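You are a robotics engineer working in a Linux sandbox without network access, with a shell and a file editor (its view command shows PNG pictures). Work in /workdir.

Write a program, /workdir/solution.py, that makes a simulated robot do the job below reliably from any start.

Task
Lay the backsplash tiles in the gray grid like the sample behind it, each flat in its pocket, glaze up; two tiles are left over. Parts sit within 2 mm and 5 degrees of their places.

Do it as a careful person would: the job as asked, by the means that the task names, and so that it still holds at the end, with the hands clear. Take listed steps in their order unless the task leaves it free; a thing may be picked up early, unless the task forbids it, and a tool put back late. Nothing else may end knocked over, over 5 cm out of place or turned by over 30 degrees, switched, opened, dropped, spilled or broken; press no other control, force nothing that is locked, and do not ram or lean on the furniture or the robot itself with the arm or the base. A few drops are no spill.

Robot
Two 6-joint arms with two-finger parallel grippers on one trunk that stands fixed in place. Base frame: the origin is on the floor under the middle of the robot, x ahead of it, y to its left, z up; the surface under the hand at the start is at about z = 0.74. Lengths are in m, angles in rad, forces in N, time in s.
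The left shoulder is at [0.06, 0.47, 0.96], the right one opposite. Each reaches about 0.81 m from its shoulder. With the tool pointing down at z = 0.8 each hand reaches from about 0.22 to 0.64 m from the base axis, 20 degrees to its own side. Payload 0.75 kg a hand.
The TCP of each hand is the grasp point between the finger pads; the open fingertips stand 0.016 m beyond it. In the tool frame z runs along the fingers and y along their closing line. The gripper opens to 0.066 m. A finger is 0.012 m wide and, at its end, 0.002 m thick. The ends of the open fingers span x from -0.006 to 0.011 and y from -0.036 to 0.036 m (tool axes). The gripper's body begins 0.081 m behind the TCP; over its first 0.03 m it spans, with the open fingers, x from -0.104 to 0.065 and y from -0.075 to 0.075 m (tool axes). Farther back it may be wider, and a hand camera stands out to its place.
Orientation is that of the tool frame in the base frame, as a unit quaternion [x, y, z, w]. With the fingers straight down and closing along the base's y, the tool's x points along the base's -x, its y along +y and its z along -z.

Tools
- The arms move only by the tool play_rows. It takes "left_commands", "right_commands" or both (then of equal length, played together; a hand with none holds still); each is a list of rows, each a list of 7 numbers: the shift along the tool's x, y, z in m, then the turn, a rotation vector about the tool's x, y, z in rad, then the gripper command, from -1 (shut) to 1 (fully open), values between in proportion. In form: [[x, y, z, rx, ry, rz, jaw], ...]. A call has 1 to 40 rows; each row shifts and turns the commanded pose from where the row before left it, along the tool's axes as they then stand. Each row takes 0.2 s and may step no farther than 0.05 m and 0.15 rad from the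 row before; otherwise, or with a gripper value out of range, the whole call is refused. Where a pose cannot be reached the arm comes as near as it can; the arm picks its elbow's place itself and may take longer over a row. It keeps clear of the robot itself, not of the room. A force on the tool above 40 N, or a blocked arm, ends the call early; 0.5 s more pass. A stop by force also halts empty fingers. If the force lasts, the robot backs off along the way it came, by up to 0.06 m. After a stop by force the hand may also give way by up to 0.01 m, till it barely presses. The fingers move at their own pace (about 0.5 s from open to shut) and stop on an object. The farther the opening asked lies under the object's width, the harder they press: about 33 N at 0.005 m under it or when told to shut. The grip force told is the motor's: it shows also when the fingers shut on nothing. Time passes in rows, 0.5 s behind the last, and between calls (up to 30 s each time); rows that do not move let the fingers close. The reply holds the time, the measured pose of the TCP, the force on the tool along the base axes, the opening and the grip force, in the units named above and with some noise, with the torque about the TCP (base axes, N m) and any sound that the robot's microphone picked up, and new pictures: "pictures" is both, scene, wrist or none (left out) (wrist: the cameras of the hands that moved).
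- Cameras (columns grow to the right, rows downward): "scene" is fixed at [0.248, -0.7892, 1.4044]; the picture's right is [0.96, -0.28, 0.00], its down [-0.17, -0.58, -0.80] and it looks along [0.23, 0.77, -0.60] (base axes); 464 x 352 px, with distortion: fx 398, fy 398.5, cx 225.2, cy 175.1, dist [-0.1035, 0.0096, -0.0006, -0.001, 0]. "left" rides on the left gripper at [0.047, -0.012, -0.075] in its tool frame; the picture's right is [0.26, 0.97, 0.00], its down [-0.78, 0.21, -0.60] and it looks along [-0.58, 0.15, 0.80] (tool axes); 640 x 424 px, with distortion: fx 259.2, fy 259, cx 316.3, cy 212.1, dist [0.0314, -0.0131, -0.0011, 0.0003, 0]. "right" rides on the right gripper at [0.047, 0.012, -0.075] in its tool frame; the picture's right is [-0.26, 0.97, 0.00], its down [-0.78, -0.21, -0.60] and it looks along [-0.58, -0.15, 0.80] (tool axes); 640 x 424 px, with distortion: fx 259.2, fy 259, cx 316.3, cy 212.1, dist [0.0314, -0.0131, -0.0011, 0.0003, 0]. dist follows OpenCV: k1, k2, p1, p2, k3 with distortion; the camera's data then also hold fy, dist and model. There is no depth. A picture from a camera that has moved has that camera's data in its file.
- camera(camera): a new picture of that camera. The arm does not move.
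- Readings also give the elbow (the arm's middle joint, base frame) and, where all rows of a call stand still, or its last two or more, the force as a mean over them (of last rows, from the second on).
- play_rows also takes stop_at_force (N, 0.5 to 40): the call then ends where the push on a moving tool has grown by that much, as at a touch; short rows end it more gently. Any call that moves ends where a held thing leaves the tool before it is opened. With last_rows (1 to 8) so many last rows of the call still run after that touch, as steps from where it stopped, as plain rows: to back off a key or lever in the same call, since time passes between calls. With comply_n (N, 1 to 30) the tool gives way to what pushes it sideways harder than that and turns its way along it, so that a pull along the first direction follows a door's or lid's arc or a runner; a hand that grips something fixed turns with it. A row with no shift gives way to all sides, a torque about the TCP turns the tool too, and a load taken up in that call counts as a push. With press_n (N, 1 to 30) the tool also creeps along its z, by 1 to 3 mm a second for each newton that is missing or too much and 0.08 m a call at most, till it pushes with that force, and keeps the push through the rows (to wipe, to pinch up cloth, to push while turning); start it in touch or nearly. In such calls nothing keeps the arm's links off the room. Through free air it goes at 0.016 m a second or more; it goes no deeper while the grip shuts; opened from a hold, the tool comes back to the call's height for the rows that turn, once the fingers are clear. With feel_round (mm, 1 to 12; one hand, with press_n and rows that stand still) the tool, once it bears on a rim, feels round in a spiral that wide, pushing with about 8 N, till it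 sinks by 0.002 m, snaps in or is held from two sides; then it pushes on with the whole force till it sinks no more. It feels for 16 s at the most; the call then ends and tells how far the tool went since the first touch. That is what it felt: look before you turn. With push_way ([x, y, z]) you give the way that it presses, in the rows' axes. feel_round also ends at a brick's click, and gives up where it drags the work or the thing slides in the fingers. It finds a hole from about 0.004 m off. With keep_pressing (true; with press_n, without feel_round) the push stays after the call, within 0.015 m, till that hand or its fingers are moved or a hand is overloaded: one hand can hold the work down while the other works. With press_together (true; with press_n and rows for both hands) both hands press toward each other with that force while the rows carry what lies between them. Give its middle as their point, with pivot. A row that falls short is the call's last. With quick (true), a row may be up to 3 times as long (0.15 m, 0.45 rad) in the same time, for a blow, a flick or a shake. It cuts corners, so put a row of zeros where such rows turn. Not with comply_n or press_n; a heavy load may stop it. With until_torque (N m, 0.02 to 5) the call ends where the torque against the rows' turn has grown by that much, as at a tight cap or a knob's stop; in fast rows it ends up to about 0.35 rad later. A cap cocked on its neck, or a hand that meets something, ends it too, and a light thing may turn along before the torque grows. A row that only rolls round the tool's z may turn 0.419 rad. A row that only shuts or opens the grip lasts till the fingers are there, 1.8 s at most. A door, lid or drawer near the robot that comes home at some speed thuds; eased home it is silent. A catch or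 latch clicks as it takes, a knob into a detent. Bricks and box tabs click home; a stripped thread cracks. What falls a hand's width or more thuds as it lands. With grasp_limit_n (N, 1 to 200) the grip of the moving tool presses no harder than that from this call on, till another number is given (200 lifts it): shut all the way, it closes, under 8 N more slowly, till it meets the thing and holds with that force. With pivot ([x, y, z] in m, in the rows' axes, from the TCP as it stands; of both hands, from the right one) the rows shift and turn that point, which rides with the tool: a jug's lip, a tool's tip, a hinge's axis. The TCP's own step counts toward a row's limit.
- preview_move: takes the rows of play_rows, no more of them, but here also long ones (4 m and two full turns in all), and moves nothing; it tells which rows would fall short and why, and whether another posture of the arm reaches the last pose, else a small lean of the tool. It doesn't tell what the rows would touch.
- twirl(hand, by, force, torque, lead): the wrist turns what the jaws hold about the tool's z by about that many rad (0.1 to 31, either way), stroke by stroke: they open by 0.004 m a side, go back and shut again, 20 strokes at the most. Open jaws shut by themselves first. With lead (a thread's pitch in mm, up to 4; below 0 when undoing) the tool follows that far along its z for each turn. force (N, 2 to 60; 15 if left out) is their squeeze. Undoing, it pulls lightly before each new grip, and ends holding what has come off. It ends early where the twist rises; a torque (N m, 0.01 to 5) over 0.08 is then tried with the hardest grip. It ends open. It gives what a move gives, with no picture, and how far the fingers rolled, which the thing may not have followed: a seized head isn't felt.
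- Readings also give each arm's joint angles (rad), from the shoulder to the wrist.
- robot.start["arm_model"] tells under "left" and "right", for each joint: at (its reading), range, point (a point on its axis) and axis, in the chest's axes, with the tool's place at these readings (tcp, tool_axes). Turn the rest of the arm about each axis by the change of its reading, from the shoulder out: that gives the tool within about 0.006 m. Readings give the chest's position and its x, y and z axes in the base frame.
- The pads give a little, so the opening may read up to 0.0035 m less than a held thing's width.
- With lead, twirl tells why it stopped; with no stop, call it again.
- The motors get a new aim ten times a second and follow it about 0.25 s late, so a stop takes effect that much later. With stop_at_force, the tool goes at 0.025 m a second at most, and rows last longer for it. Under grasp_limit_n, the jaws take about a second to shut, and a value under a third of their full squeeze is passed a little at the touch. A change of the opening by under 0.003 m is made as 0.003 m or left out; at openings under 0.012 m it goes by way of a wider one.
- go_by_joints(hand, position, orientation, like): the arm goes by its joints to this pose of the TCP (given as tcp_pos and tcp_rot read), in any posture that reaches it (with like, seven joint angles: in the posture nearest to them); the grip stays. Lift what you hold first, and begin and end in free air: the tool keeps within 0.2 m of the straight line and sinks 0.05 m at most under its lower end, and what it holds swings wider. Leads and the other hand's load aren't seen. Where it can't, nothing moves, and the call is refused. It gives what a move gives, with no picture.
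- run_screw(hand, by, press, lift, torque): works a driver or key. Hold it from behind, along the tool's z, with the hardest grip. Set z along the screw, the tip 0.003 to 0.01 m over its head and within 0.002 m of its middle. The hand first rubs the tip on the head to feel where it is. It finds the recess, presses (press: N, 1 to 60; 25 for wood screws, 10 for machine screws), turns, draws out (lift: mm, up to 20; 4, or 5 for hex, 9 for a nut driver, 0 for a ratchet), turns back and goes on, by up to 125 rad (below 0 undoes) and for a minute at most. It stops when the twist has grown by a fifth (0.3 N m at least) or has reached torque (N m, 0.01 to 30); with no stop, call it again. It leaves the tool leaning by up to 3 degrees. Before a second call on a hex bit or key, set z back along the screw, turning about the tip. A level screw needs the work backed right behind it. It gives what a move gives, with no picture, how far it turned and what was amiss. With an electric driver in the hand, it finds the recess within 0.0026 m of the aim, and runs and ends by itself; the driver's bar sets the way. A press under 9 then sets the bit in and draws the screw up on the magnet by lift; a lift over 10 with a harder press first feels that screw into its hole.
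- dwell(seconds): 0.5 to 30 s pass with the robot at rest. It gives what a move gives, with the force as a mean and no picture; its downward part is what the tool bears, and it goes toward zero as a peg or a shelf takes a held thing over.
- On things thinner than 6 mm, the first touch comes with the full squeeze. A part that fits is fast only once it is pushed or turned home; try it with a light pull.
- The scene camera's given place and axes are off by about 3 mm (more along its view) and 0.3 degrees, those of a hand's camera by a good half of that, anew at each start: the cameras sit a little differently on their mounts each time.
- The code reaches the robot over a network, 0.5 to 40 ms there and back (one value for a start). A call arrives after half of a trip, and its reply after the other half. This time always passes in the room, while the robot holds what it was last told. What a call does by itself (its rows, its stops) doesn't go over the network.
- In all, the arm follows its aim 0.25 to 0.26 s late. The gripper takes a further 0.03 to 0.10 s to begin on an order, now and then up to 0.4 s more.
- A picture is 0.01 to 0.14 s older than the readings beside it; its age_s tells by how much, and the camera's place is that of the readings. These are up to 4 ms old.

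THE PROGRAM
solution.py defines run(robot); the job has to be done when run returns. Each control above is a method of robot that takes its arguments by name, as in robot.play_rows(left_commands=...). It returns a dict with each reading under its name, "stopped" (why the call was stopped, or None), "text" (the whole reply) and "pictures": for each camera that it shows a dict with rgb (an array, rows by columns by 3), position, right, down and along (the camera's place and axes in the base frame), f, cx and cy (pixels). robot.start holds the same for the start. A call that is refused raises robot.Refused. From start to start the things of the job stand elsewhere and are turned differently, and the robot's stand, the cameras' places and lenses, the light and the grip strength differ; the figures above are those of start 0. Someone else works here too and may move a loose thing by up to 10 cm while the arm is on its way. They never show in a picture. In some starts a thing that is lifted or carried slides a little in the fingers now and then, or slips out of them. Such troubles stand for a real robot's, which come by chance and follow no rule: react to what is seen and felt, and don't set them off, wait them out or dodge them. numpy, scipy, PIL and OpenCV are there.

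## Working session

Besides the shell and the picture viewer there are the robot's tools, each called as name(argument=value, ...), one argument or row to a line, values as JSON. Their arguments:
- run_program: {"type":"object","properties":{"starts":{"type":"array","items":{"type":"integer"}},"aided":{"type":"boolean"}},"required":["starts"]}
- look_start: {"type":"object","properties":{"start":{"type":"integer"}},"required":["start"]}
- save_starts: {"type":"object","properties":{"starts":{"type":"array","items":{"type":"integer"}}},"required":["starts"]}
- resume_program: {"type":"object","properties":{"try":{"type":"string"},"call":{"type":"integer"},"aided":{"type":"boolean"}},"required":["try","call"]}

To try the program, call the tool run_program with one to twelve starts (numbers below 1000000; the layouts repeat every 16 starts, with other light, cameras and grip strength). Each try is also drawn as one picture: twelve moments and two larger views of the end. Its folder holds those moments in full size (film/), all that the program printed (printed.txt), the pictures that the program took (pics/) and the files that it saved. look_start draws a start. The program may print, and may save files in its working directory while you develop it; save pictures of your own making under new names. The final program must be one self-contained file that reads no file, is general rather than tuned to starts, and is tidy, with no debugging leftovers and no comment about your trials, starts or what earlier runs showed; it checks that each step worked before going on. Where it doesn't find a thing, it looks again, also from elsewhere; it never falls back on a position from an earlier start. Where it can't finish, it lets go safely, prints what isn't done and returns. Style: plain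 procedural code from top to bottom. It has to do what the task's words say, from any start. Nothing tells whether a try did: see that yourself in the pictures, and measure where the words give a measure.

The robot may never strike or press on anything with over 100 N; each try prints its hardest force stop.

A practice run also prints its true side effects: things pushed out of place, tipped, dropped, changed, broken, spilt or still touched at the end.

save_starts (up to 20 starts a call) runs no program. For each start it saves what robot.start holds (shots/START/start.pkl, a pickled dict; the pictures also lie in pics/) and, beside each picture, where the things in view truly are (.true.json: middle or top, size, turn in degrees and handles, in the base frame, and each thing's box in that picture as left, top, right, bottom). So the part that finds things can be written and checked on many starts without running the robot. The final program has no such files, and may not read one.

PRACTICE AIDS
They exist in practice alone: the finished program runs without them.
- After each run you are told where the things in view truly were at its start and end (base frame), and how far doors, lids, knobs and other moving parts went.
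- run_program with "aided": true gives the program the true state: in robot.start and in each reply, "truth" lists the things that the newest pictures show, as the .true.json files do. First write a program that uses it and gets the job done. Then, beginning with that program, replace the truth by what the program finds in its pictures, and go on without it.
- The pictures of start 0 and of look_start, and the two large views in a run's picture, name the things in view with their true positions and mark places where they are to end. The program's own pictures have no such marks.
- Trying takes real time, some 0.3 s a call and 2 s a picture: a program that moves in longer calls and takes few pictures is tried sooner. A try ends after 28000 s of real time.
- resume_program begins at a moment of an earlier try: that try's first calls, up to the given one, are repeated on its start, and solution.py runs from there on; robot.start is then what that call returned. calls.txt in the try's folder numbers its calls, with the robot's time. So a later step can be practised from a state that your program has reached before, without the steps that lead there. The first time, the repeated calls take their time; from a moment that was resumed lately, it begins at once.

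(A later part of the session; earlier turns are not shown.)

```bash
cd /workdir; cat src/a_base.py src/b_vision.py
```

```text
"""Lay the backsplash tiles in the grid like the sample."""
import cv2
import numpy as np
from scipy.optimize import least_squares, linear_sum_assignment
from scipy.spatial.transform import Rotation

# ---------------------------------------------------------------- the work
TABLE = 0.74
THICK = 0.012                       # of a tile, and of the grid's board
FLOOR = TABLE + THICK               # the pockets' floor
RIB = 0.004                         # the ribs' height
PITCH, GROUT = 0.028, 0.003
BOARD = np.array([0.124, 0.068])    # half sizes of the grid
# The grid's pockets: column, row (0 is the sample's top row), width and height in cells.
POCKETS = [(0, 0, 3, 2), (3, 0, 1, 2), (4, 0, 2, 2), (6, 0, 2, 1), (6, 1, 2, 2), (0, 2, 1, 2),
           (1, 2, 2, 2), (3, 2, 2, 1), (5, 2, 1, 1), (3, 3, 3, 1), (6, 3, 1, 1), (7, 3, 1, 1)]
SPARE = 2                           # tiles that are left over
SAMPLE_MIDDLE, SAMPLE_SLOPE = 0.069, np.radians(60)     # its mosaic's middle above the table, and its slope

# ---------------------------------------------------------------- the robot
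SIDE = {"left": 1, "right": -1}
UPPER, OFFSET, FORE, HAND = 0.3, 0.06, 0.3, 0.1997
LOW = np.array([-3.054, -1.815, 0.035, -3.054, -1.833, -3.054])
HIGH = np.array([3.054, 1.2217, 3.107, 3.054, 2.199, 3.054])
FLANGE = np.array([[0, 0, 1], [0, 1, 0], [-1, 0, 0.0]])
OPEN = 0.066
# One finger in the tool frame, y from its pad: two convex hulls, and three straight edges of its outline.
FINGER = [np.array([[10.8, 0, 16.6], [10.8, 1.2, 16.6], [1.5, 0, 16.2], [21, 5, -38], [21, 21, -38],
                    [-35, 12, -64], [-20, 5, -48], [10, 34, -64]]) / 1000,
          np.array([[28, 4, -40], [26, 34, -42], [31, 5, -54], [33, 21, -53], [25, 3.5, -64], [27, 21, -62],
                    [0, 6, -68], [0, 30, -66], [-10, 9, -50]]) / 1000]
FINGER_EDGES = np.array([[[8.73, 1.85, 16.18], [14.55, 13.42, -12.0], [1000, 1000, 0]],
                         [[8.5, 0.12, 16.53], [3.4, 0.02, 16.32], [0, -1000, 0]],
                         [[-1.8, 0.18, 13.77], [-10.72, 2.54, -12.0], [0, -1000, 0]]]) / 1000
TIP = np.array([0.0015, 0, 0.0162])     # the corner of a fingertip that is lowest when the hand leans
FINGER_END = np.array([[rear + part * (11 - rear), y, z] for rear, thick, z in ((1.5, 2, 16.3), (-3, 4, 11), (-5, 6.5, 5))
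                       for part in (0, 0.5, 1) for y in (0.5, thick)]) / 1000


# ---------------------------------------------------------------- geometry
SIDES = np.array([[1.0, 0, 0], [0, 1, 0], [-1, 0, 0], [0, -1, 0]])      # a rectangle's outward normals


def rx(a):
    return np.array([[1, 0, 0], [0, np.cos(a), -np.sin(a)], [0, np.sin(a), np.cos(a)]])


def ry(a):
    return np.array([[np.cos(a), 0, np.sin(a)], [0, 1, 0], [-np.sin(a), 0, np.cos(a)]])


def rz(a):
    return np.array([[np.cos(a), -np.sin(a), 0], [np.sin(a), np.cos(a), 0], [0, 0, 1]])


def pose(R=np.eye(3), p=(0, 0, 0)):
    T = np.eye(4)
    T[:3, :3], T[:3, 3] = R, p
    return T


def flat(x, y, yaw, z):
    return pose(rz(yaw), (x, y, z))


def yaw_of(T):
    return np.arctan2(T[1, 0], T[0, 0])


def on_table(T, z):
    return flat(T[0, 3], T[1, 3], yaw_of(T), z)


def raised(T, dz):
    return pose(p=(0, 0, dz)) @ T


def corners(half, z=-THICK):
    return np.array([[a * half[0], b * half[1], z] for a in (-1, 1) for b in (-1, 1)])


def inv(T):
    return pose(T[:3, :3].T, -T[:3, :3].T @ T[:3, 3])


def carry(T, points):
    return points @ T[:3, :3].T + T[:3, 3]


def twist(x):
    """The pose for a shift and a rotation vector."""
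    return pose(cv2.Rodrigues(np.array(x[3:], float))[0], x[:3])


def untwist(T):
    return np.r_[T[:3, 3], Rotation.from_matrix(T[:3, :3]).as_rotvec()]


def wrap(a, period=2 * np.pi):
    return (a + period / 2) % period - period / 2


def leaning(heading, tilt):
    """The tool's axes with its x toward heading and the fingers leaning that way by tilt."""
    return rz(heading) @ ry(-tilt) @ np.diag([1.0, -1, -1])


def shoulder(hand):
    return np.array([0.06, 0.47 * SIDE[hand], 0.96])


def forward(hand, q):
    s = SIDE[hand]
    upper = rz(-s * q[0]) @ ry(q[1])
    fore = upper @ ry(q[2] - np.pi / 2)
    R = fore @ rx(-s * q[3]) @ ry(q[4]) @ rx(-s * q[5]) @ FLANGE
    return pose(R, shoulder(hand) + upper @ [OFFSET, 0, UPPER] + FORE * fore[:, 0] + HAND * R[:, 2])


def inverse(hand, T, near=None):
    """Joint angles for a tool pose. Beyond reach they are those of the stretched arm, outside the limits."""
    s = SIDE[hand]
    w = T[:3, 3] - HAND * T[:3, 2] - shoulder(hand)
    turn, r, d, link = np.arctan2(w[1], w[0]), np.hypot(w[0], w[1]), np.linalg.norm(w), np.hypot(OFFSET, UPPER)
    rise = np.arctan2(w[2], r) + np.arccos(min(1.0, (link ** 2 + d ** 2 - FORE ** 2) / (2 * link * d)))
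    lift = np.arctan2(UPPER, OFFSET) - rise
    dip = -np.arctan2(w[2] - link * np.sin(rise), r - link * np.cos(rise))
    M = (rz(turn) @ ry(dip)).T @ T[:3, :3] @ FLANGE.T
    q = np.array([-s * turn, lift, dip - lift + np.pi / 2, -s * np.arctan2(M[1, 0], -M[2, 0]),
                  np.arccos(np.clip(M[0, 0], -1, 1)), -s * np.arctan2(M[0, 1], M[0, 2])])
    return q if near is None else near + wrap(q - near)


# ---------------------------------------------------------------- pictures
def camera_pose(picture):
    axes = np.array([picture["right"], picture["down"], picture["along"]]).T
    return pose(Rotation.from_matrix(axes).as_matrix(), picture["position"])


def project(view, points):
    """Pixels of points given in the camera's frame."""
    z = np.maximum(points[..., 2], 0.002)
    x, y = np.clip(points[..., 0] / z, -9, 9), np.clip(points[..., 1] / z, -9, 9)
    k1, k2, p1, p2, k3 = view["dist"]
    r2 = np.minimum(x * x + y * y, 2.6)
    gain = 1 + r2 * (k1 + r2 * (k2 + r2 * k3))
    return np.stack([view["f"] * (x * gain + 2 * p1 * x * y + p2 * (r2 + 2 * x * x)) + view["cx"],
                     view["fy"] * (y * gain + p1 * (r2 + 2 * y * y) + 2 * p2 * x * y) + view["cy"]], -1)


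def sample(image, pixels, how=cv2.INTER_LINEAR):
    shape = pixels.shape[:-1]
    grid = np.clip(pixels, -1e4, 1e4).astype(np.float32).reshape(-1, shape[-1], 2)
    return cv2.remap(image, grid, None, how, borderMode=cv2.BORDER_CONSTANT).reshape(shape + image.shape[2:])


def make_view(picture, mount=None, width=0.0):
    """A picture, with each pixel's distance from the fingers and the frame."""
    view = {key: picture[key] for key in ("f", "fy", "cx", "cy", "dist")}
    view["colour"] = picture["rgb"].astype(np.float32)
    view["gray"] = view["colour"].mean(2)
    view["vivid"] = view["colour"] @ np.float32([[0.33, -1, -0.5], [0.33, 0, 1], [0.33, 1, -0.5]])
    free = np.ones(view["gray"].shape, np.uint8)
    free[[0, -1]] = free[:, [0, -1]] = 0
    for hull in FINGER if mount is not None else []:
        for side in (-1, 1):
            pixels = project(view, carry(inv(mount), (hull + [0, width / 2, 0]) * [1, side, 1]))
            cv2.fillConvexPoly(free, cv2.convexHull(pixels.round().astype(np.int32)), 0)
    view["free"] = cv2.distanceTransform(free, cv2.DIST_L2, 3)
    return view


def edges_in_picture(view, T, points, along, across):
    """Edge points of a model at T in the camera's frame: their pixels, tangents and normals."""
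    seen = carry(T, points)
    pixel = project(view, seen)
    tangent = project(view, carry(T, points + along * 1e-3)) - pixel
    tangent /= np.linalg.norm(tangent, axis=1, keepdims=True) + 1e-9
    normal = tangent[:, ::-1] * [1, -1]
    normal *= np.where(((project(view, carry(T, points + across * 1e-3)) - pixel) * normal).sum(1) < 0, -1, 1)[:, None]
    return seen, pixel, tangent, normal


def profiles(image, pixel, tangent, normal, reach):
    """The image across each edge point, every half pixel from -reach to reach."""
    steps = np.arange(-reach, reach + 0.01, 0.5)
    line = pixel[:, None] + steps[None, :, None] * normal[:, None]
    return sum(sample(image, line + k * tangent[:, None], cv2.INTER_CUBIC) for k in range(-2, 3)) / 5


def rises(image, pixel, tangent, normal, reach):
    """By how much the image gets brighter along each normal, every half pixel from -reach to reach."""
    profile = profiles(image, pixel, tangent, normal, reach + 1)
    return profile[:, 4:] - profile[:, :-4]


def peaks(response, reach):
    """Place and height of the peak in each row that lies within reach of its middle, near ones preferred."""
    steps = (np.arange(response.shape[1]) - response.shape[1] // 2) / 2
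    peak = (response[:, 1:-1] >= response[:, :-2]) & (response[:, 1:-1] >= response[:, 2:]) & (abs(steps[1:-1]) <= reach)
    i = 1 + np.argmax((response * np.exp(-0.5 * (steps / reach) ** 2))[:, 1:-1] * peak, 1)
    rows = np.arange(len(response))
    a, b, c = response[rows, i - 1], response[rows, i], response[rows, i + 1]
    return steps[i] + 0.5 * np.clip(0.5 * (a - c) / np.minimum(a - 2 * b + c, -1e-6), -1, 1), b * peak[rows, i - 1]


def pixel_shifts(view, T, points, normal):
    """How far edge points move along their normals for a twist of the model in its own frame."""
    seen = carry(T, points)
    push = np.stack([((project(view, seen + e * 1e-5) - project(view, seen - e * 1e-5)) * normal).sum(1) / 2e-5
                     for e in T[:3, :3].T], 1)
    return np.hstack([push, np.cross(points, push)])


def vote(J, response, spread):
    """The twist within twice the spread that puts the most edge points on edges."""
    pull = np.sqrt(np.mean(J ** 2, 0)) * spread
    counts = np.clip((2.5 * pull).astype(int), 0, 12)
    while np.prod(2 * counts + 1) > 20000:
        counts[counts.argmax()] -= 1
    trials = np.stack(np.meshgrid(*[np.arange(-n, n + 1) * 2 / max(n, 1) for n in counts]), -1).reshape(-1, len(counts))
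    response = np.pad(cv2.GaussianBlur(np.clip(response, 0, 1), (7, 1), 1.2), ((0, 0), (1, 1)))
    thin = slice(0, None, 1 + len(J) // 250)
    columns = np.clip(np.float32(2 * trials) @ np.float32(J[thin] * spread).T + response.shape[1] / 2, 0, response.shape[1] - 1)
    score = response[thin][np.arange(columns.shape[1]), columns.astype(np.int16)].sum(1)
    return trials[np.argmax(score * (1 - 0.01 * (trials ** 2).sum(1)))] * spread


def fit_edges(measure, T, spread, reaches, search=None):
    """Move a model from T till its edges lie on those that measure(T, reach) shows.

    spread tells how far it may be from T, and ends with the spreads of any further unknowns of the model.
    search, in pixels, adds a first vote of all edges together. Returns the pose, the share and number of
    edge points that agree, and how sharply they fix the pose."""
    expected, spread = T, np.asarray(spread, float)
    prior, failed = np.diag(1 / spread ** 2), dict(pose=T, share=0.0, least=0.0, count=0, sharp=np.zeros((6, 6)))
    if search:
        J, response, weight = measure(T, search)
        if len(J) < 8:
            return failed
        T = T @ twist(vote(J[:, :6], np.clip(response, 0, 1) * weight[:, None], spread[:6]))
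    for reach in reaches:
        J, response, weight = measure(T, np.ceil(reach) + 1)
        if len(J) < 8:
            return failed
        offset, height = peaks(response, reach)
        strength = np.clip(height, 0, 1) * (height > 0.25) * weight
        back, step = np.r_[untwist(inv(T) @ expected), 0 * spread[6:]], 0 * spread
        for scale in (2 * reach, reach / 2, reach / 2, reach / 3, reach / 3):
            trust = 4 * strength / (1 + ((offset - J @ step) / scale) ** 2) ** 2
            sharp = J.T @ (J * trust[:, None])
            step = np.linalg.solve(sharp + prior, J.T @ (trust * offset) + prior @ back)
        T = T @ twist(step[:6])
    agree = (strength > 0) & (abs(offset - J @ step) < 0.8 / np.sqrt(np.minimum(weight, 1)))
    crosswise = abs(J[:, 0]) > abs(J[:, 1])
    return dict(pose=T, share=weight[agree].sum() / weight.sum(), count=agree.sum(), sharp=sharp[:6, :6] / 4, agree=agree,
                least=min(weight[agree & part].sum() / (weight[part].sum() + 0.3) for part in (crosswise, ~crosswise)))


def hidden(eye, points, tiles, margin=0.0008):
    """Which points lie behind tiles, given as (pose of the top's middle, half sizes)."""
    out = np.zeros(len(points), bool)
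    for T, half in tiles:
        start, ends = carry(inv(T), eye), carry(inv(T), points)
        way = np.where(abs(ends - start) < 1e-9, 1e-9, ends - start)
        a = (np.r_[-half - margin, -THICK] - start) / way
        b = (np.r_[half + margin, margin] - start) / way
        out |= np.minimum(a, b).max(1) < np.minimum(np.maximum(a, b).min(1), 1)
    return out


def fit_mount(views, nominal):
    """Where the camera truly sits on the hand, from the outline of the open fingers."""
    parts = np.linspace(0.05, 1, 8)[:, None]
    lines = [np.vstack([edge[:2] + [0, OPEN / 2, 0], edge[2]]) * [1, side, 1]
             for edge in FINGER_EDGES for side in (-1, 1)]
    points = np.vstack([a + parts * (b - a) for a, b, _ in lines])
    along = np.vstack([0 * parts + (b - a) / np.linalg.norm(b - a) for a, b, _ in lines])
    across = np.vstack([0 * parts + out for _, _, out in lines])
    image = np.log(np.mean([view["gray"] for view in views], 0) + 40)

    def measure(T, reach):
        _, pixel, tangent, normal = edges_in_picture(views[0], T, points, along, across)
        return (pixel_shifts(views[0], T, points, normal), rises(image, pixel, tangent, normal, reach) / 0.5,
                np.full(len(points), 2.5))

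    fit = fit_edges(measure, inv(nominal), [0.002] * 3 + [0.003] * 3, (16, 12, 8, 5, 3, 2, 2))
    return inv(fit["pose"]) if fit["share"] > 0.6 else None


# ---------------------------------------------------------------- seeing the grid
def half_size(shape):
    return (np.array(shape) * PITCH - GROUT) / 2


def seat(k):
    """A tile in pocket k: its top's middle in the grid's frame (origin amid the floor), and its half sizes."""
    column, row, width, height = POCKETS[k]
    return pose(p=((column + width / 2 - 4) * PITCH, (2 - row - height / 2) * PITCH, THICK)), half_size((width, height))


def cell_owners():
    """The pocket that each cell belongs to, with a border of -1."""
    owner = np.full((10, 6), -1)
    for k, (column, row, width, height) in enumerate(POCKETS):
        owner[column + 1:column + width + 1, row + 1:row + height + 1] = k
    return owner


def rib_points(parts):
    """Points on the ribs in the grid's frame, at these parts of each cell's side, and the ribs' directions."""
    owner, found = cell_owners(), []
    for column in range(9):
        for row in range(5):
            for part in parts:
                if owner[column, row + 1] != owner[column + 1, row + 1]:
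                    found.append([column - 4, 2 - row - part, 0, 0, 1, 0])
                if owner[column + 1, row] != owner[column + 1, row + 1]:
                    found.append([column + part - 4, 2 - row, 0, 1, 0, 0])
    found = np.array(found, float)
    return found[:, :3] * PITCH, found[:, 3:]


RIB_POINTS, RIB_WAYS = rib_points((0.2, 0.4, 0.6, 0.8))
RIB_SECTION = np.array([[-1, 0], [1, 0], [-1, 2], [1, 2], [-0.2, 4], [0.2, 4]]) / 1000
< truncated lines 326-367 >
...s frame too."""
    def measure(T, reach):
        tiles = [(T @ seat(k)[0], seat(k)[1]) for k in laid]
        points, along, bright, weight = grid_edges(inv(T)[:3, 3], laid)
        seen, pixel, tangent, normal = edges_in_picture(view, T, points, along, bright)
        ok = (sample(view["free"], pixel) > 5) & (seen[:, 2] > 0.02) & ~hidden(np.zeros(3), seen, [*covers, *tiles], 0.0015)
        if not ok.any():
            return [], [], []
        parts = [(pixel_shifts(view, T, points[ok], normal[ok]),
                  rises(view["gray"], pixel[ok], tangent[ok], normal[ok], reach) / 40, weight[ok])]
        for k, tile in zip(laid, tiles):
            J, response, _ = glaze_edges(view, *tile, reach, covers)
            J[:, 3:6] += np.cross(seat(k)[0][:3, 3], J[:, :3])
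            parts.append((J[:, :6], response, np.full(len(J), 0.15)))
        return [np.concatenate(part) for part in zip(*parts)]

    return fit_edges(measure, T, spread, reaches, search)


def from_above(view, T, xs, ys):
    """The picture laid out on the plane z = 0 of the frame T, and where it shows that plane."""
    X, Y = np.meshgrid(xs, ys)
    seen = carry(T, np.stack([X, Y, 0 * X], -1))
    pixel = project(view, seen)
    return sample(view["colour"], pixel), (sample(view["free"], pixel) > 5) & (seen[..., 2] > 0.02)


def search_grid(view, T, span, turns, count, shades, cell=0.0025):
    """The likeliest poses of the grid within span of T, turned by one of the turns.

    shades tells how pale the filled pockets are."""
    X, Y = np.meshgrid(np.arange(-0.14, 0.14, cell / 4), np.arange(-0.085, 0.085, cell / 4))
    pattern = ((abs(X) < BOARD[0]) & (abs(Y) < BOARD[1])).astype(np.float32)
    for point, way in zip(RIB_POINTS, RIB_WAYS):
        pattern[(abs(X - point[0]) < 0.0015 + way[0] * 0.0042) & (abs(Y - point[1]) < 0.0015 + way[1] * 0.0042)] = 0.3
    for k, shade in shades.items():
        middle, half = seat(k)
        pattern[(abs(X - middle[0, 3]) < half[0]) & (abs(Y - middle[1, 3]) < half[1])] = shade
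    pattern = cv2.GaussianBlur(cv2.resize(pattern, None, fx=0.25, fy=0.25, interpolation=cv2.INTER_AREA), (0, 0), 1)
    pattern -= pattern.mean()
    ones, found = np.ones_like(pattern), []

    def match(a, b):
        return cv2.matchTemplate(a, b, cv2.TM_CCORR)

    for turn in turns:
        frame = T @ pose(rz(turn))
        colour, shown = from_above(view, frame, np.arange(-0.14 - span, 0.14 + span, cell),
                                   np.arange(-0.085 - span, 0.085 + span, cell))
        shown = shown.astype(np.float32)
        image = shown * cv2.GaussianBlur(colour.min(2) * shown / 255, (0, 0), 1) / (cv2.GaussianBlur(shown, (0, 0), 1) + 1e-6)
        n, light, model = match(shown, ones) + 1, match(image, ones), match(shown, pattern)
        scatter = (np.maximum(match(image ** 2, ones) - light ** 2 / n, 0.01)
                   * np.maximum(match(shown, pattern ** 2) - model ** 2 / n, 0.01))
        score = (match(image, pattern) - light * model / n) / np.sqrt(scatter) * (n / pattern.size) ** 0.25
        row, column = np.unravel_index(score.argmax(), score.shape)
        found.append((score.max(), frame @ pose(p=(column * cell - span, row * cell - span, 0))))
    return [T for _, T in sorted(found, key=lambda entry: -entry[0])[:count]]


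# ---------------------------------------------------------------- seeing tiles
INSET = 0.0005          # the glaze ends this far inside a tile's sides
ROUNDING = 0.001        # of its edges
SHAPES = [(1, 1), (2, 1), (2, 2), (3, 1), (3, 2)]


def hues(colour):
    """Blue against red, and green against both: these stay the same in light and shade."""
    r, g, b = np.moveaxis(np.log(colour + 8), -1, 0)
    return np.stack([b - r, 2 * g - r - b], -1)


def looks(colour, table):
    """Hues and brightness beside the table's in the same picture: alike for all cameras."""
    return np.concatenate([hues(colour) - hues(table), 0.6 * np.log((colour.mean(-1, keepdims=True) + 8) / (table.mean() + 8))], -1)


def tile_edges(eye, half):
    """The outline of a tile's top as seen from eye: points, directions, outward normals, sides."""
    points, along, outward, sides = [], [], [], []
    for side, out in enumerate(SIDES):
        way = np.cross(out, [0, 0, 1.0])
        length, reach = abs(way[:2]) @ half - 0.003, abs(out[:2]) @ half - INSET - ROUNDING
        parts = np.linspace(-length, length, int(6 + 200 * length))[:, None]
        rim = min(np.arctan2(eye[2], reach - eye @ out), 1.2)
        points.append(out * (reach + ROUNDING * np.sin(rim)) + parts * way + [0, 0, ROUNDING * (np.cos(rim) - 1)])
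        along.append(0 * parts + way)
        outward.append(0 * parts + out)
        sides += [side] * len(parts)
    return np.vstack(points), np.vstack(along), np.vstack(outward), np.array(sides)


def glaze_edges(view, T, half, reach, others=()):
    """Where the glaze of a tile at T in the camera's frame ends, round its outline.

    Besides the twist, the outline may swell: it seems wider or narrower by the glaze and the light."""
    points, along, outward, sides = tile_edges(inv(T)[:3, 3], half)
    seen, pixel, tangent, normal = edges_in_picture(view, T, points, along, outward)
    ok = (sample(view["free"], pixel) > 4) & (seen[:, 2] > 0.02) & ~hidden(np.zeros(3), seen, others)
    if not ok.any():
        return np.zeros((0, 7)), np.zeros((0, int(4 * reach) + 1)), sides[ok]
    profile = profiles(view["vivid"], pixel[ok], tangent[ok], normal[ok], reach + 3)
    slope = np.linalg.norm(profile[:, 8:-4] - profile[:, 4:-8], axis=2)
    strayed = np.maximum.accumulate(np.linalg.norm(profile - profile[:, :2].mean(1, keepdims=True), axis=2), 1)
    J = pixel_shifts(view, T, points[ok], normal[ok])
    return (np.c_[J, (J[:, :3] * outward[ok]).sum(1)], slope / 26 / (1 + (strayed[:, 2:-10] / 35) ** 2), sides[ok])


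def fit_tile(views, T, half, spread, reaches=(3, 2, 2), search=None, others=()):
    """A tile's pose in the room from one or more views, with the share of each side that is seen where it should be."""
    last = {}

    def measure(T, reach):
        parts = [glaze_edges(view, inv(view["pose"]) @ T, half, reach,
                             [(inv(view["pose"]) @ place, size) for place, size in others]) for view in views]
        J, response, last["sides"] = [np.concatenate(part) for part in zip(*parts)]
        return J, response, np.ones(len(J))

    fit = fit_edges(measure, T, [*spread, 0.00012], reaches, search)
    fit["sides"] = np.zeros(4)
    if fit["count"]:
        full = np.bincount(tile_edges(np.ones(3), half)[3])
        fit["sides"] = np.bincount(last["sides"][fit["agree"]], minlength=4) / full / len(views)
    return fit


def glaze_colour(view, T, half):
    """The middle colour of a tile's top, or None where too little of it is seen."""
    X, Y = np.meshgrid(*[np.linspace(-0.7 * size, 0.7 * size, 7) for size in half])
    pixel = project(view, carry(inv(view["pose"]) @ T, np.stack([X, Y, 0 * X], -1)))
    shown = sample(view["free"], pixel) > 3
    return np.median(sample(view["colour"], pixel)[shown], 0) if shown.sum() > 12 else None


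def side_tint(view, T, half, table):
    """The hues of the glaze on a tile's sides, summed by their widths in pixels, and that sum of widths.

    Pale glazes differ there even where their tops are washed out."""
    eye, total = (inv(T) @ view["pose"])[:3, 3], np.zeros(3)
    for out in SIDES:
        way = np.cross(out, [0, 0, 1.0])
        middle = out * (abs(out[:2]) @ half) - [0, 0, 0.004]
        width = 0.006 * view["f"] * ((eye - middle) @ out) / ((eye - middle) ** 2).sum()
        pixel = project(view, carry(inv(view["pose"]) @ T, middle + np.linspace(-0.6, 0.6, 11)[:, None] * way * (abs(way[:2]) @ half)))
        if width > 1.4 and (sample(view["free"], pixel) > 3).all():
            total += width * np.r_[hues(np.median(sample(view["colour"], pixel), 0)) - hues(table), 1]
    return total


def table_colour(view):
    """The table's colour in this picture: the commonest of its bluish hues."""
    colour = cv2.blur(view["colour"], (5, 5))[::4, ::4][view["free"][::4, ::4] > 5]
    colour = colour[(colour.mean(1) > 50) & (colour[:, 2] > 1.15 * colour[:, 0]) & (colour[:, 2] > 1.05 * colour[:, 1])]
    return np.median(colour[colour.mean(1) >= np.median(colour.mean(1))], 0) if len(colour) > 50 else None


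def loose_tiles(view, cell=0.001):
    """Tiles that lie free on the table and are seen whole."""
    table, eye = table_colour(view), view["pose"][:3, 3]
    if table is None:
        return []
    span = min(0.38, 2 * (eye[2] - TABLE))
    xs, ys = [np.arange(max(at - span, low), at + span, cell) for at, low in zip(eye + 0.05 * view["pose"][:3, 2], (0.15, -1))]
    solid = True
    for z in (TABLE + 0.001, FLOOR):
        colour, shown = from_above(view, inv(view["pose"]) @ pose(p=(0, 0, z)), xs, ys)
        solid = solid & (np.linalg.norm(hues(cv2.blur(colour, (3, 3))) - hues(table), axis=2) > 0.22) & shown
    solid = cv2.morphologyEx(solid.astype(np.uint8), cv2.MORPH_OPEN, np.ones((7, 7)))
    found = []
    for outline in cv2.findContours(solid, cv2.RETR_EXTERNAL, cv2.CHAIN_APPROX_NONE)[0]:
        (column, row), sizes, angle = cv2.minAreaRect(outline)
        yaw = np.radians(angle + 90 * (sizes[1] > sizes[0]))
        sizes = np.sort(sizes)[::-1] * cell
        half = min(map(half_size, SHAPES), key=lambda half: abs(2 * half - sizes).max())
        if abs(2 * half - sizes).max() > 0.011:
            continue
        T = flat(xs[0] + column * cell, ys[0] + row * cell, yaw, FLOOR)
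        fit = fit_tile([view], T, half, [0.003, 0.003, 0.002, 0.005, 0.005, 0.1], (4, 3, 2, 2))
        colour = glaze_colour(view, fit["pose"], half)
        if fit["sides"].min() > 0.25 and fit["share"] > 0.6 and colour is not None:
            found.append(dict(pose=on_table(fit["pose"], FLOOR), half=half, looks=looks(colour, table),
                              tint=side_tint(view, fit["pose"], half, table), shade=colour.min() / 255,
                              weight=fit["share"] / ((T[:3, 3] - eye) ** 2).sum()))
    return found


def off_colour(views, T, tile):
    """How unlike the tile's glaze the top of a tile at T looks, in the view where it does least."""
    seen = [(glaze_colour(view, T, tile["half"]), table_colour(view)) for view in views]
    return min((np.linalg.norm(looks(colour, table) - tile["looks"]) for colour, table in seen
                if colour is not None and table is not None), default=9)


def likely_places(views, tile, spot, count, cell=0.0015):
    """Where round a spot the views show a patch with the tile's colour and outline, at any height that it may lie at."""
    steps, found = np.arange(-0.12, 0.12, cell), []
    a, b = (tile["half"] / cell).round().astype(int)
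    views = [(view, table_colour(view)) for view in views]
    for z in FLOOR + np.arange(0, 0.025, 0.006):
        for yaw in np.arange(0, np.pi / (1 + (a == b)), np.pi / 24):
            frame, total = flat(*spot[:2], yaw, z), 0
            for view, table in views:
                colour, shown = from_above(view, inv(view["pose"]) @ frame, steps, steps)
                like = 0.5 if table is None else np.exp(-((looks(colour, table) - tile["looks"]) ** 2).sum(2) / 0.25)
                slopes = [np.minimum(np.linalg.norm(cv2.Sobel(colour, cv2.CV_32F, *way), axis=2) / 160, 1) for way in ((1, 0), (0, 1))]
                total = total + shown * np.array(np.broadcast_arrays(1, like, slopes[0] - slopes[1], slopes[1] - slopes[0]))
            like, upright, level = np.float32(total[1:] / (total[0] + 0.3))
            inside = cv2.blur(like * (1 - abs(upright)), (2 * a - 5, 2 * b - 5))
            upright = cv2.blur(cv2.dilate(np.maximum(upright, 0), np.ones((1, 3))), (1, 2 * b - 3))
            level = cv2.blur(cv2.dilate(np.maximum(level, 0), np.ones((3, 1))), (2 * a - 3, 1))
            sides = np.array([np.roll(upright, a, 1), np.roll(upright, -a, 1), np.roll(level, b, 0), np.roll(level, -b, 0)])
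            score = inside * (sides.mean(0) + sides.min(0))
            rows, columns = np.nonzero((score == cv2.dilate(score, np.ones((9, 9)))) & (score > 0.08))
            found += [(score[row, column], frame @ pose(p=(steps[column], steps[row], 0))) for row, column in zip(rows, columns)]
    places = []
    for _, T in sorted(found, key=lambda entry: -entry[0]):
        if len(places) < count and sum(np.linalg.norm(T[:2, 3] - other[:2, 3]) < 0.01 for other in places) < 3:
            places.append(T)
    return places


# ---------------------------------------------------------------- seeing the sample
def mosaic_of(stand):
    return stand @ pose(rx(SAMPLE_SLOPE), (0, 0, SAMPLE_MIDDLE))


def find_sample(view):
    """The sample's stand: where the picture is even within each tile of the mosaic and differs between them."""
    columns, rows = [part.ravel() for part in np.meshgrid(np.arange(0.27, 8, 0.5), np.arange(0.27, 4, 0.5))]
    member = np.eye(len(POCKETS), dtype=np.float32)[cell_owners()[columns.astype(int) + 1, rows.astype(int) + 1]]
    points = np.stack([columns - 4, 2 - rows, 0 * rows], 1) * PITCH
    image, eye = cv2.blur(view["colour"], (3, 3)), inv(view["pose"])
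    best, spans = (0, 0.72, 0, -np.pi / 2), (0.17, 0.24, 0.65)
    for cell, turn in ((0.01, 0.13), (0.003, 0.04), (0.001, 0.015)):
        X, Y = np.meshgrid(*[at + np.arange(-span, span + 1e-6, cell) for at, span in zip(best[1:3], spans)])
        shifts = np.stack([X.ravel(), Y.ravel(), 0 * X.ravel()], 1) @ eye[:3, :3].T
        found = []
        for yaw in best[3] + np.arange(-spans[2], spans[2] + 1e-6, turn):
            pixel = project(view, (carry(eye @ mosaic_of(flat(0, 0, yaw, TABLE)), points) + shifts[:, None]).astype(np.float32))
            shown = (sample(view["free"], pixel) > 3).astype(np.float32)
            colour = sample(image, pixel).transpose(2, 0, 1) * shown
            count, squares = shown.sum(1) + 1e-3, (colour ** 2).sum((0, 2))
            within = squares - ((colour @ member) ** 2 / (shown @ member + 1e-3)).sum((0, 2))
            overall = squares - (colour.sum(2) ** 2).sum(0) / count
            score = (overall / count + 200) / (within / count + 200) * (count > 0.6 * len(points))
            found.append((score.max(), X.ravel()[score.argmax()], Y.ravel()[score.argmax()], yaw))
        best, spans = max(found), (2 * cell, 2 * cell, 2 * turn)
    return flat(*best[1:], TABLE) if best[0] > 20 else None


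def sample_colours(view, stand):
    """The sample's tiles that this view shows, by pocket: their looks, and whether they are washed out."""
    table, found = table_colour(view), {}
    for k in range(len(POCKETS)):
        middle, half = seat(k)
        colour = glaze_colour(view, mosaic_of(stand) @ raised(middle, -THICK), half * 0.8)
        if colour is not None and table is not None:
            found[k] = looks(colour, table), colour.min() > 240
    return found
```

```bash
cd /workdir; sed -n 190,240p src/b_vision.py; cat src/c_arm.py
```

```text
    return found[:, :3] * PITCH, found[:, 3:]


RIB_POINTS, RIB_WAYS = rib_points((0.2, 0.4, 0.6, 0.8))
RIB_SECTION = np.array([[-1, 0], [1, 0], [-1, 2], [1, 2], [-0.2, 4], [0.2, 4]]) / 1000


def owners_at(points):
    """The pockets whose cells lie under these points of the grid's frame, or -1."""
    cells = np.clip(np.floor([5 + points[:, 0] / PITCH, 3 - points[:, 1] / PITCH]).astype(int), 0, [[9], [5]])
    return cell_owners()[cells[0], cells[1]]


def grid_edges(eye, laid):
    """The edges of the ribs and of the board as seen from eye: points, directions, bright sides, weights.

    A rib seen aslant is a dark band. Seen from near and right above, it is faint but for its bright ridge,
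    and lost in the shade of a tile beside it."""
    across = np.cross(RIB_WAYS, [0, 0, 1.0])
    corners = RIB_POINTS[:, None] + RIB_SECTION[:, :1] * across[:, None] + RIB_SECTION[:, 1:] * [0, 0, 1.0]
    bearing = ((corners - eye) * across[:, None]).sum(2) / (eye[2] - corners[..., 2])
    each, distance = np.arange(len(corners)), np.linalg.norm(RIB_POINTS - eye, axis=1)
    steep = (abs(bearing[:, 4]) < 0.4) & (distance < 0.2)
    shaded, parts = sum(np.isin(owners_at(RIB_POINTS + 0.005 * side), laid) for side in (across, -across)) > 0, []
    for side, outermost in ((across, bearing.argmax(1)), (-across, bearing.argmin(1))):
        slant = ((eye - RIB_POINTS) * side).sum(1) / eye[2]
        shade = np.interp(slant, [-0.3, -0.05, 0.05, 0.2, 0.45, 1.3], [-0.1, 0.3, 0.28, 0, -0.15, -0.3]) / 1000
        weight = np.where(steep, np.where(slant > 0.15, 0.5, 0.15), 1)
        shown = ~shaded | ~steep & ~np.isin(owners_at(RIB_POINTS + 0.005 * side), laid)
        parts.append(((corners[each, outermost] + side * shade[:, None])[shown], RIB_WAYS[shown], side[shown], weight[shown]))
        ridge = steep & (slant > -0.15) & ~shaded
        points = RIB_POINTS + [0, 0, RIB] + side * (0.0001 + distance[:, None] / 400)
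        parts.append((points[ridge], RIB_WAYS[ridge], -side[ridge], np.full(ridge.sum(), 0.5)))
    for out in SIDES:
        way = np.cross(out, [0, 0, 1.0])
        length, reach = abs(way[:2]) @ BOARD, abs(out[:2]) @ BOARD
        places = np.arange(0.005 - length, length - 0.004, 0.005)[:, None]
        slant = max(0, (reach - eye @ out) / eye[2])
        points = out * (reach - 0.0008 * (1 + slant - np.hypot(1, slant))) + places * way
        parts.append((points, 0 * places + way, 0 * places - out, np.full(len(places), 1.0 if slant else 0.25)))
    return [np.concatenate(part) for part in zip(*parts)]


def fit_grid(view, T, spread, reaches, laid=(), covers=(), search=None):
    """The grid's pose in the camera's frame, from its ribs, its outline and the tiles laid in it.

    covers are other tiles that may hide it, in the camera's frame too."""
    def measure(T, reach):
        tiles = [(T @ seat(k)[0], seat(k)[1]) for k in laid]
        points, along, bright, weight = grid_edges(inv(T)[:3, 3], laid)
        seen, pixel, tangent, normal = edges_in_picture(view, T, points, along, bright)


# ---------------------------------------------------------------- the arms
# A joint rests within a band of friction round its aim plus its sag: it stops short whichever way it came.
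BAND = np.array([6.5, 15, 10, 3, 2, 5]) / 1000
JITTER = np.array([1.2, 1.8, 2.2, 1.3, 1.8, 1.3]) / 1000      # scatter of a joint that is moved
SHOULDER_JOINT = np.array([0, 1.0, 0, 0, 0, 0])


def read_pose(reply, hand):
    return pose(Rotation.from_quat(reply[hand + "_tcp_rot"]).as_matrix(), reply[hand + "_tcp_pos"])


def take_readings(job, reply):
    for hand, arm in job["arms"].items():
        joints = np.delete(reply[hand + "_joint angles"], 2)
        arm["q"] = inverse(hand, read_pose(reply, hand), joints)
        arm["width"] = reply[hand + "_grip_width"]
        arm["squeeze"] = reply[hand + "_gripper_force"]
    job["reply"] = reply


def new_arm(start, hand):
    nominal = inv(read_pose(start, hand)) @ camera_pose(start["pictures"][hand])
    return dict(hand=hand, jaw=1.0, aim=None, offsets=np.zeros(6), camera=nominal, mount=nominal, nominal=nominal,
                lag={1: -BAND.copy(), -1: BAND.copy()}, load=0.0, held=None)


def camera_at(arm, q=None):
    return forward(arm["hand"], (arm["q"] if q is None else q) + arm["offsets"]) @ arm["camera"]


def tool_at(arm, q=None):
    """Where the fingers truly are at these readings."""
    return camera_at(arm, q) @ inv(arm["mount"])


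def joints_for(arm, T, near=None):
    near = None if near is None else near + arm["offsets"]
    return inverse(arm["hand"], T @ arm["mount"] @ inv(arm["camera"]), near) - arm["offsets"]


def sag(arm, q):
    """How far the joints hang from their aims under the weight of the arm and its load."""
    upper = OFFSET * np.cos(q[1]) + UPPER * np.sin(q[1])
    fore = FORE * np.sin(q[1] + q[2])
    T = forward(arm["hand"], q)
    turn = -SIDE[arm["hand"]] * q[0]
    out = HAND * (T[0, 2] * np.cos(turn) + T[1, 2] * np.sin(turn))
    weight = 9.81 * arm["load"]
    elbow = 10.5 * fore + 2.6 * out + weight * (fore + out)
    return np.array([0, 0.00315 * (elbow + (18.1 + weight) * upper), 0.0033 * elbow, 0, 0, 0])


def play(job, arm, aims, rest=2):
    """Lead the motors through these aims, a row each."""
    rows = []
    for aim in aims:
        step = untwist(inv(forward(arm["hand"], arm["aim"])) @ forward(arm["hand"], aim))
        rows.append([*step.tolist(), arm["jaw"]])
        arm["aim"] = aim
    rows += [[0, 0, 0, 0, 0, 0, arm["jaw"]]] * rest
    while rows:
        part, rows = rows[:40], rows[40:]
        reply = job["robot"].play_rows(**{arm["hand"] + "_commands": part})
        take_readings(job, reply)
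        trace_call(arm, part)  #dbg
        if reply["stopped"]:
            print("The", arm["hand"], "arm was stopped:", reply["stopped"])
            set_aim(job, arm, aim_for(arm, arm["q"] - [0, 0.01, 0, 0, 0, 0], -SHOULDER_JOINT))
            return False
    return True


def set_aim(job, arm, aim):
    """Give the motors this very aim, by the joints. Only in free air."""
    T = forward(arm["hand"], aim)
    try:
        take_readings(job, job["robot"].go_by_joints(hand=arm["hand"], position=T[:3, 3].tolist(),
                                                     orientation=Rotation.from_matrix(T[:3, :3]).as_quat().tolist(),
                                                     like=np.insert(aim, 2, 0).tolist()))
        arm["aim"] = aim
    except job["robot"].Refused as refusal:
        print("The", arm["hand"], "arm could not go by its joints:", refusal)
        arm["aim"] = arm["q"]


def fine_steps(arm, route, pace):
    """Aims along a route of joint angles, near enough to each other to be rows."""
    aims = []
    for a, b in zip(route, route[1:]):
        count = 1
        while True:
            part = [a + (b - a) * i / count for i in range(count + 1)]
            poses = [forward(arm["hand"], q) for q in part]
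            steps = np.array([untwist(inv(A) @ B) for A, B in zip(poses, poses[1:])])
            if np.linalg.norm(steps[:, :3], axis=1).max() <= pace and np.linalg.norm(steps[:, 3:], axis=1).max() < 0.145:
                break
            count += 1
        aims += part[1:]
    return aims


def aim_for(arm, q, way):
    """The aim that brings the joints to q when they move this way (0: it holds them there)."""
    lag = np.where(way > 0, arm["lag"][1], np.where(way < 0, arm["lag"][-1], (arm["lag"][1] + arm["lag"][-1]) / 2))
    return np.clip(q - sag(arm, q) - lag, LOW, HIGH)


def learn_lag(arm, way, gain):
    seen = arm["q"] - arm["aim"] - sag(arm, arm["q"])
    for sign, lag in arm["lag"].items():
        lag += gain * (way == sign) * np.clip(seen - lag, -0.01, 0.01)
        lag[:] = np.clip(lag, -sign * BAND - 0.02, -sign * BAND + 0.02)


def follow(job, arm, route, pace=0.03, learn=0.3):
    """Move along a route of joint angles, making up for sag and friction. The slack is taken up first."""
    steps = np.diff([arm["q"], *route], axis=0)
    ways = np.where(abs(steps) > 0.002, np.sign(steps), 0)
    aims = [arm["aim"], aim_for(arm, arm["q"], ways[0])] + [aim_for(arm, q, way) for q, way in zip(route, ways)]
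    done = play(job, arm, fine_steps(arm, aims, pace))
    if done:
        learn_lag(arm, ways[-1], learn)
    return done


def straight(arm, T, start=None, step=0.015):
    """The route of joint angles along a straight line to the tool pose T."""
    q = arm["q"] if start is None else start
    A = tool_at(arm, q)
    turn = untwist(inv(A) @ T)[3:]
    count = int(max(1, np.ceil(np.linalg.norm(T[:3, 3] - A[:3, 3]) / step), np.ceil(np.linalg.norm(turn) / 0.12)))
    route = []
    for part in np.arange(1, count + 1) / count:
        R = A[:3, :3] @ twist(np.r_[0, 0, 0, turn * part])[:3, :3]
        q = joints_for(arm, pose(R, A[:3, 3] + (T[:3, 3] - A[:3, 3]) * part), q)
        route.append(q)
    return route


def miss(arm, part, target, q=None):
    """Shift and turn, in the target's axes, still wanted of a frame that rides on the tool."""
    return -untwist(inv(target) @ tool_at(arm, q) @ part)


def settle(job, arm, part, target, allowed, slope=(0, 0), tries=8):
    """Bring a frame that rides on the tool to the target, within what is allowed of each shift and turn.

    An error in height is taken along the slope. The last bit is left to the wrist where it can do it,
    since the large joints move in coarser steps."""
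    def error(q):
        wanted = miss(arm, part, target, q)
        return (wanted - wanted[2] * np.r_[slope, 0, 0, 0, 0]) / allowed

    for n in range(tries):
        now = error(arm["q"])
        if abs(now).max() < 1 + 0.1 * max(0, n - 3):
            trace("settled", n, now * allowed * 1000)  #dbg
            return True
        J = np.stack([(now - error(arm["q"] + 1e-5 * e)) / 1e-5 for e in np.eye(6)], 1)
        choices = []
        for large in np.ndindex(2, 2, 2):
            A = J * np.r_[large, 1, 1, 1]
            step = np.linalg.solve(A.T @ A + 100 * np.eye(6), A.T @ now)
            choices.append((((now - A @ step) ** 2).sum() + ((A * JITTER) ** 2).sum(), step))
        step = min(choices, key=lambda choice: choice[0])[1]
        way = np.where(abs(step) > 0.0005, np.sign(step), 0)
        if not play(job, arm, fine_steps(arm, [arm["aim"], aim_for(arm, arm["q"] + step, way)], 0.03), rest=1):
            return False
        learn_lag(arm, way, 0.4)
    trace("unsettled", error(arm["q"]) * allowed * 1000)  #dbg
    return abs(error(arm["q"])).max() < 2


def sinking(arm, part):
    """How a frame on the tool moves in its own axes for each radian of the shoulder joint."""
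    return untwist(inv(tool_at(arm) @ part) @ tool_at(arm, arm["q"] + 1e-4 * SHOULDER_JOINT) @ part)[:3] / 1e-4


def slope_down(arm, part):
    """How far that frame stands aside, along its x and y, for each step of height on that way."""
    way = sinking(arm, part)
    return way[:2] / way[2]


def sink(job, arm, part, height):
    """Lower a frame on the tool to this height by the shoulder alone, while friction holds the other joints."""
    for share in (0.7, 1, 1):
        left = (tool_at(arm) @ part)[2, 3] - height
        if left < 0.0005:
            return True
        q = arm["q"] + SHOULDER_JOINT * share * left / abs(sinking(arm, part)[2])
        aim = aim_for(arm, q, SHOULDER_JOINT)
        if share == 1 and arm["aim"][1] > aim[1] - (q - arm["q"])[1]:
            aim[1] = min(arm["aim"][1] + (q - arm["q"])[1], aim[1] + 0.004)
        if not play(job, arm, fine_steps(arm, [arm["aim"], aim], 0.008), rest=1):
            return False
    return (tool_at(arm) @ part)[2, 3] - height < 0.001


def relax(job, arm):
    """Put the aims amid the friction, so that the arm neither creeps nor presses."""
    return play(job, arm, fine_steps(arm, [arm["aim"], aim_for(arm, arm["q"], np.zeros(6))], 0.03), rest=0)


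def set_opening(job, arm, opening, rest=2):
    arm["jaw"] = float(np.clip(2 * opening / OPEN - 1, -1, 1))
    return play(job, arm, [], rest=rest)


def look(job, arm):
    """A new picture from this hand's camera, with the camera's true place."""
    reply = job["robot"].play_rows(**{arm["hand"] + "_commands": [[0, 0, 0, 0, 0, 0, arm["jaw"]]]}, pictures="wrist")
    take_readings(job, reply)
    return dict(make_view(reply["pictures"][arm["hand"]], arm["mount"], arm["width"]), arm=arm, q=arm["q"], pose=camera_at(arm))


# ---------------------------------------------------------------- calibration
def calibrate(job):
    """Find each arm's joint offsets and camera place, and the grid's places, from the sightings of the grid."""
    arms, sightings = list(job["arms"].values()), job["sightings"]
    known = np.array([[*G[:2, 3], yaw_of(G)] for G in job["places"]]).ravel()
    first = np.concatenate([np.r_[arm["offsets"], untwist(inv(arm["mount"]) @ arm["camera"])] for arm in arms] + [known])
    spread = np.tile([0.015, 0.02, 0.02, 0.05, 0.05, 0.05] + [0.0007] * 3 + [0.003] * 3, 2)

    def adopt(x):
        for arm, own in zip(arms, x[:24].reshape(2, 12)):
            arm["offsets"], arm["camera"] = own[:6], arm["mount"] @ twist(own[6:])
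        job["places"] = [flat(*place, FLOOR) for place in x[24:].reshape(-1, 3)]
        job["grid"] = job["places"][-1]

    def misfit(x):
        adopt(x)
        return np.concatenate([s["weight"] @ untwist(inv(s["pose"]) @ inv(camera_at(s["arm"], s["q"])) @ job["places"][s["place"]])
                               for s in sightings] + [x[:24] / spread, x[24:] - known])

    result = least_squares(misfit, first, loss="soft_l1", f_scale=2, x_scale=np.r_[spread, known * 0 + 0.01], max_nfev=15)
    return np.linalg.norm(misfit(result.x)[:6 * len(sightings)].reshape(-1, 6), axis=1)


def note_sighting(job, arm, view, fit):
    scatter = np.linalg.inv(fit["sharp"] + np.eye(6)) + np.diag([0.0004] * 3 + [0.0015] * 3) ** 2
    job["sightings"].append(dict(arm=arm, q=view["q"], pose=fit["pose"], place=len(job["places"]) - 1,
                                 weight=np.linalg.inv(np.linalg.cholesky(scatter))))


def find_grid(job, view, guess, span, turn, covers=()):
    """The best fit of the grid within span and turn (degrees) of a guess in the room, or None."""
    shades = {tile["pocket"]: tile["shade"] for tile in job["tiles"] if tile["laid"]}
    turns = np.radians(np.arange(-turn, turn + 1, 4))
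    fits = [fit_grid(view, T, [0.03] * 3 + [0.15] * 3, (10, 8, 6, 6, 4, 4, 3, 2, 2, 2), list(shades), covers)
            for T in search_grid(view, inv(view["pose"]) @ guess, span, turns, 3 if turn < 30 else 6, shades)]
    best = max(fits, key=lambda fit: fit["count"])
    return best if best["count"] > 100 and best["share"] > 0.68 else None
```

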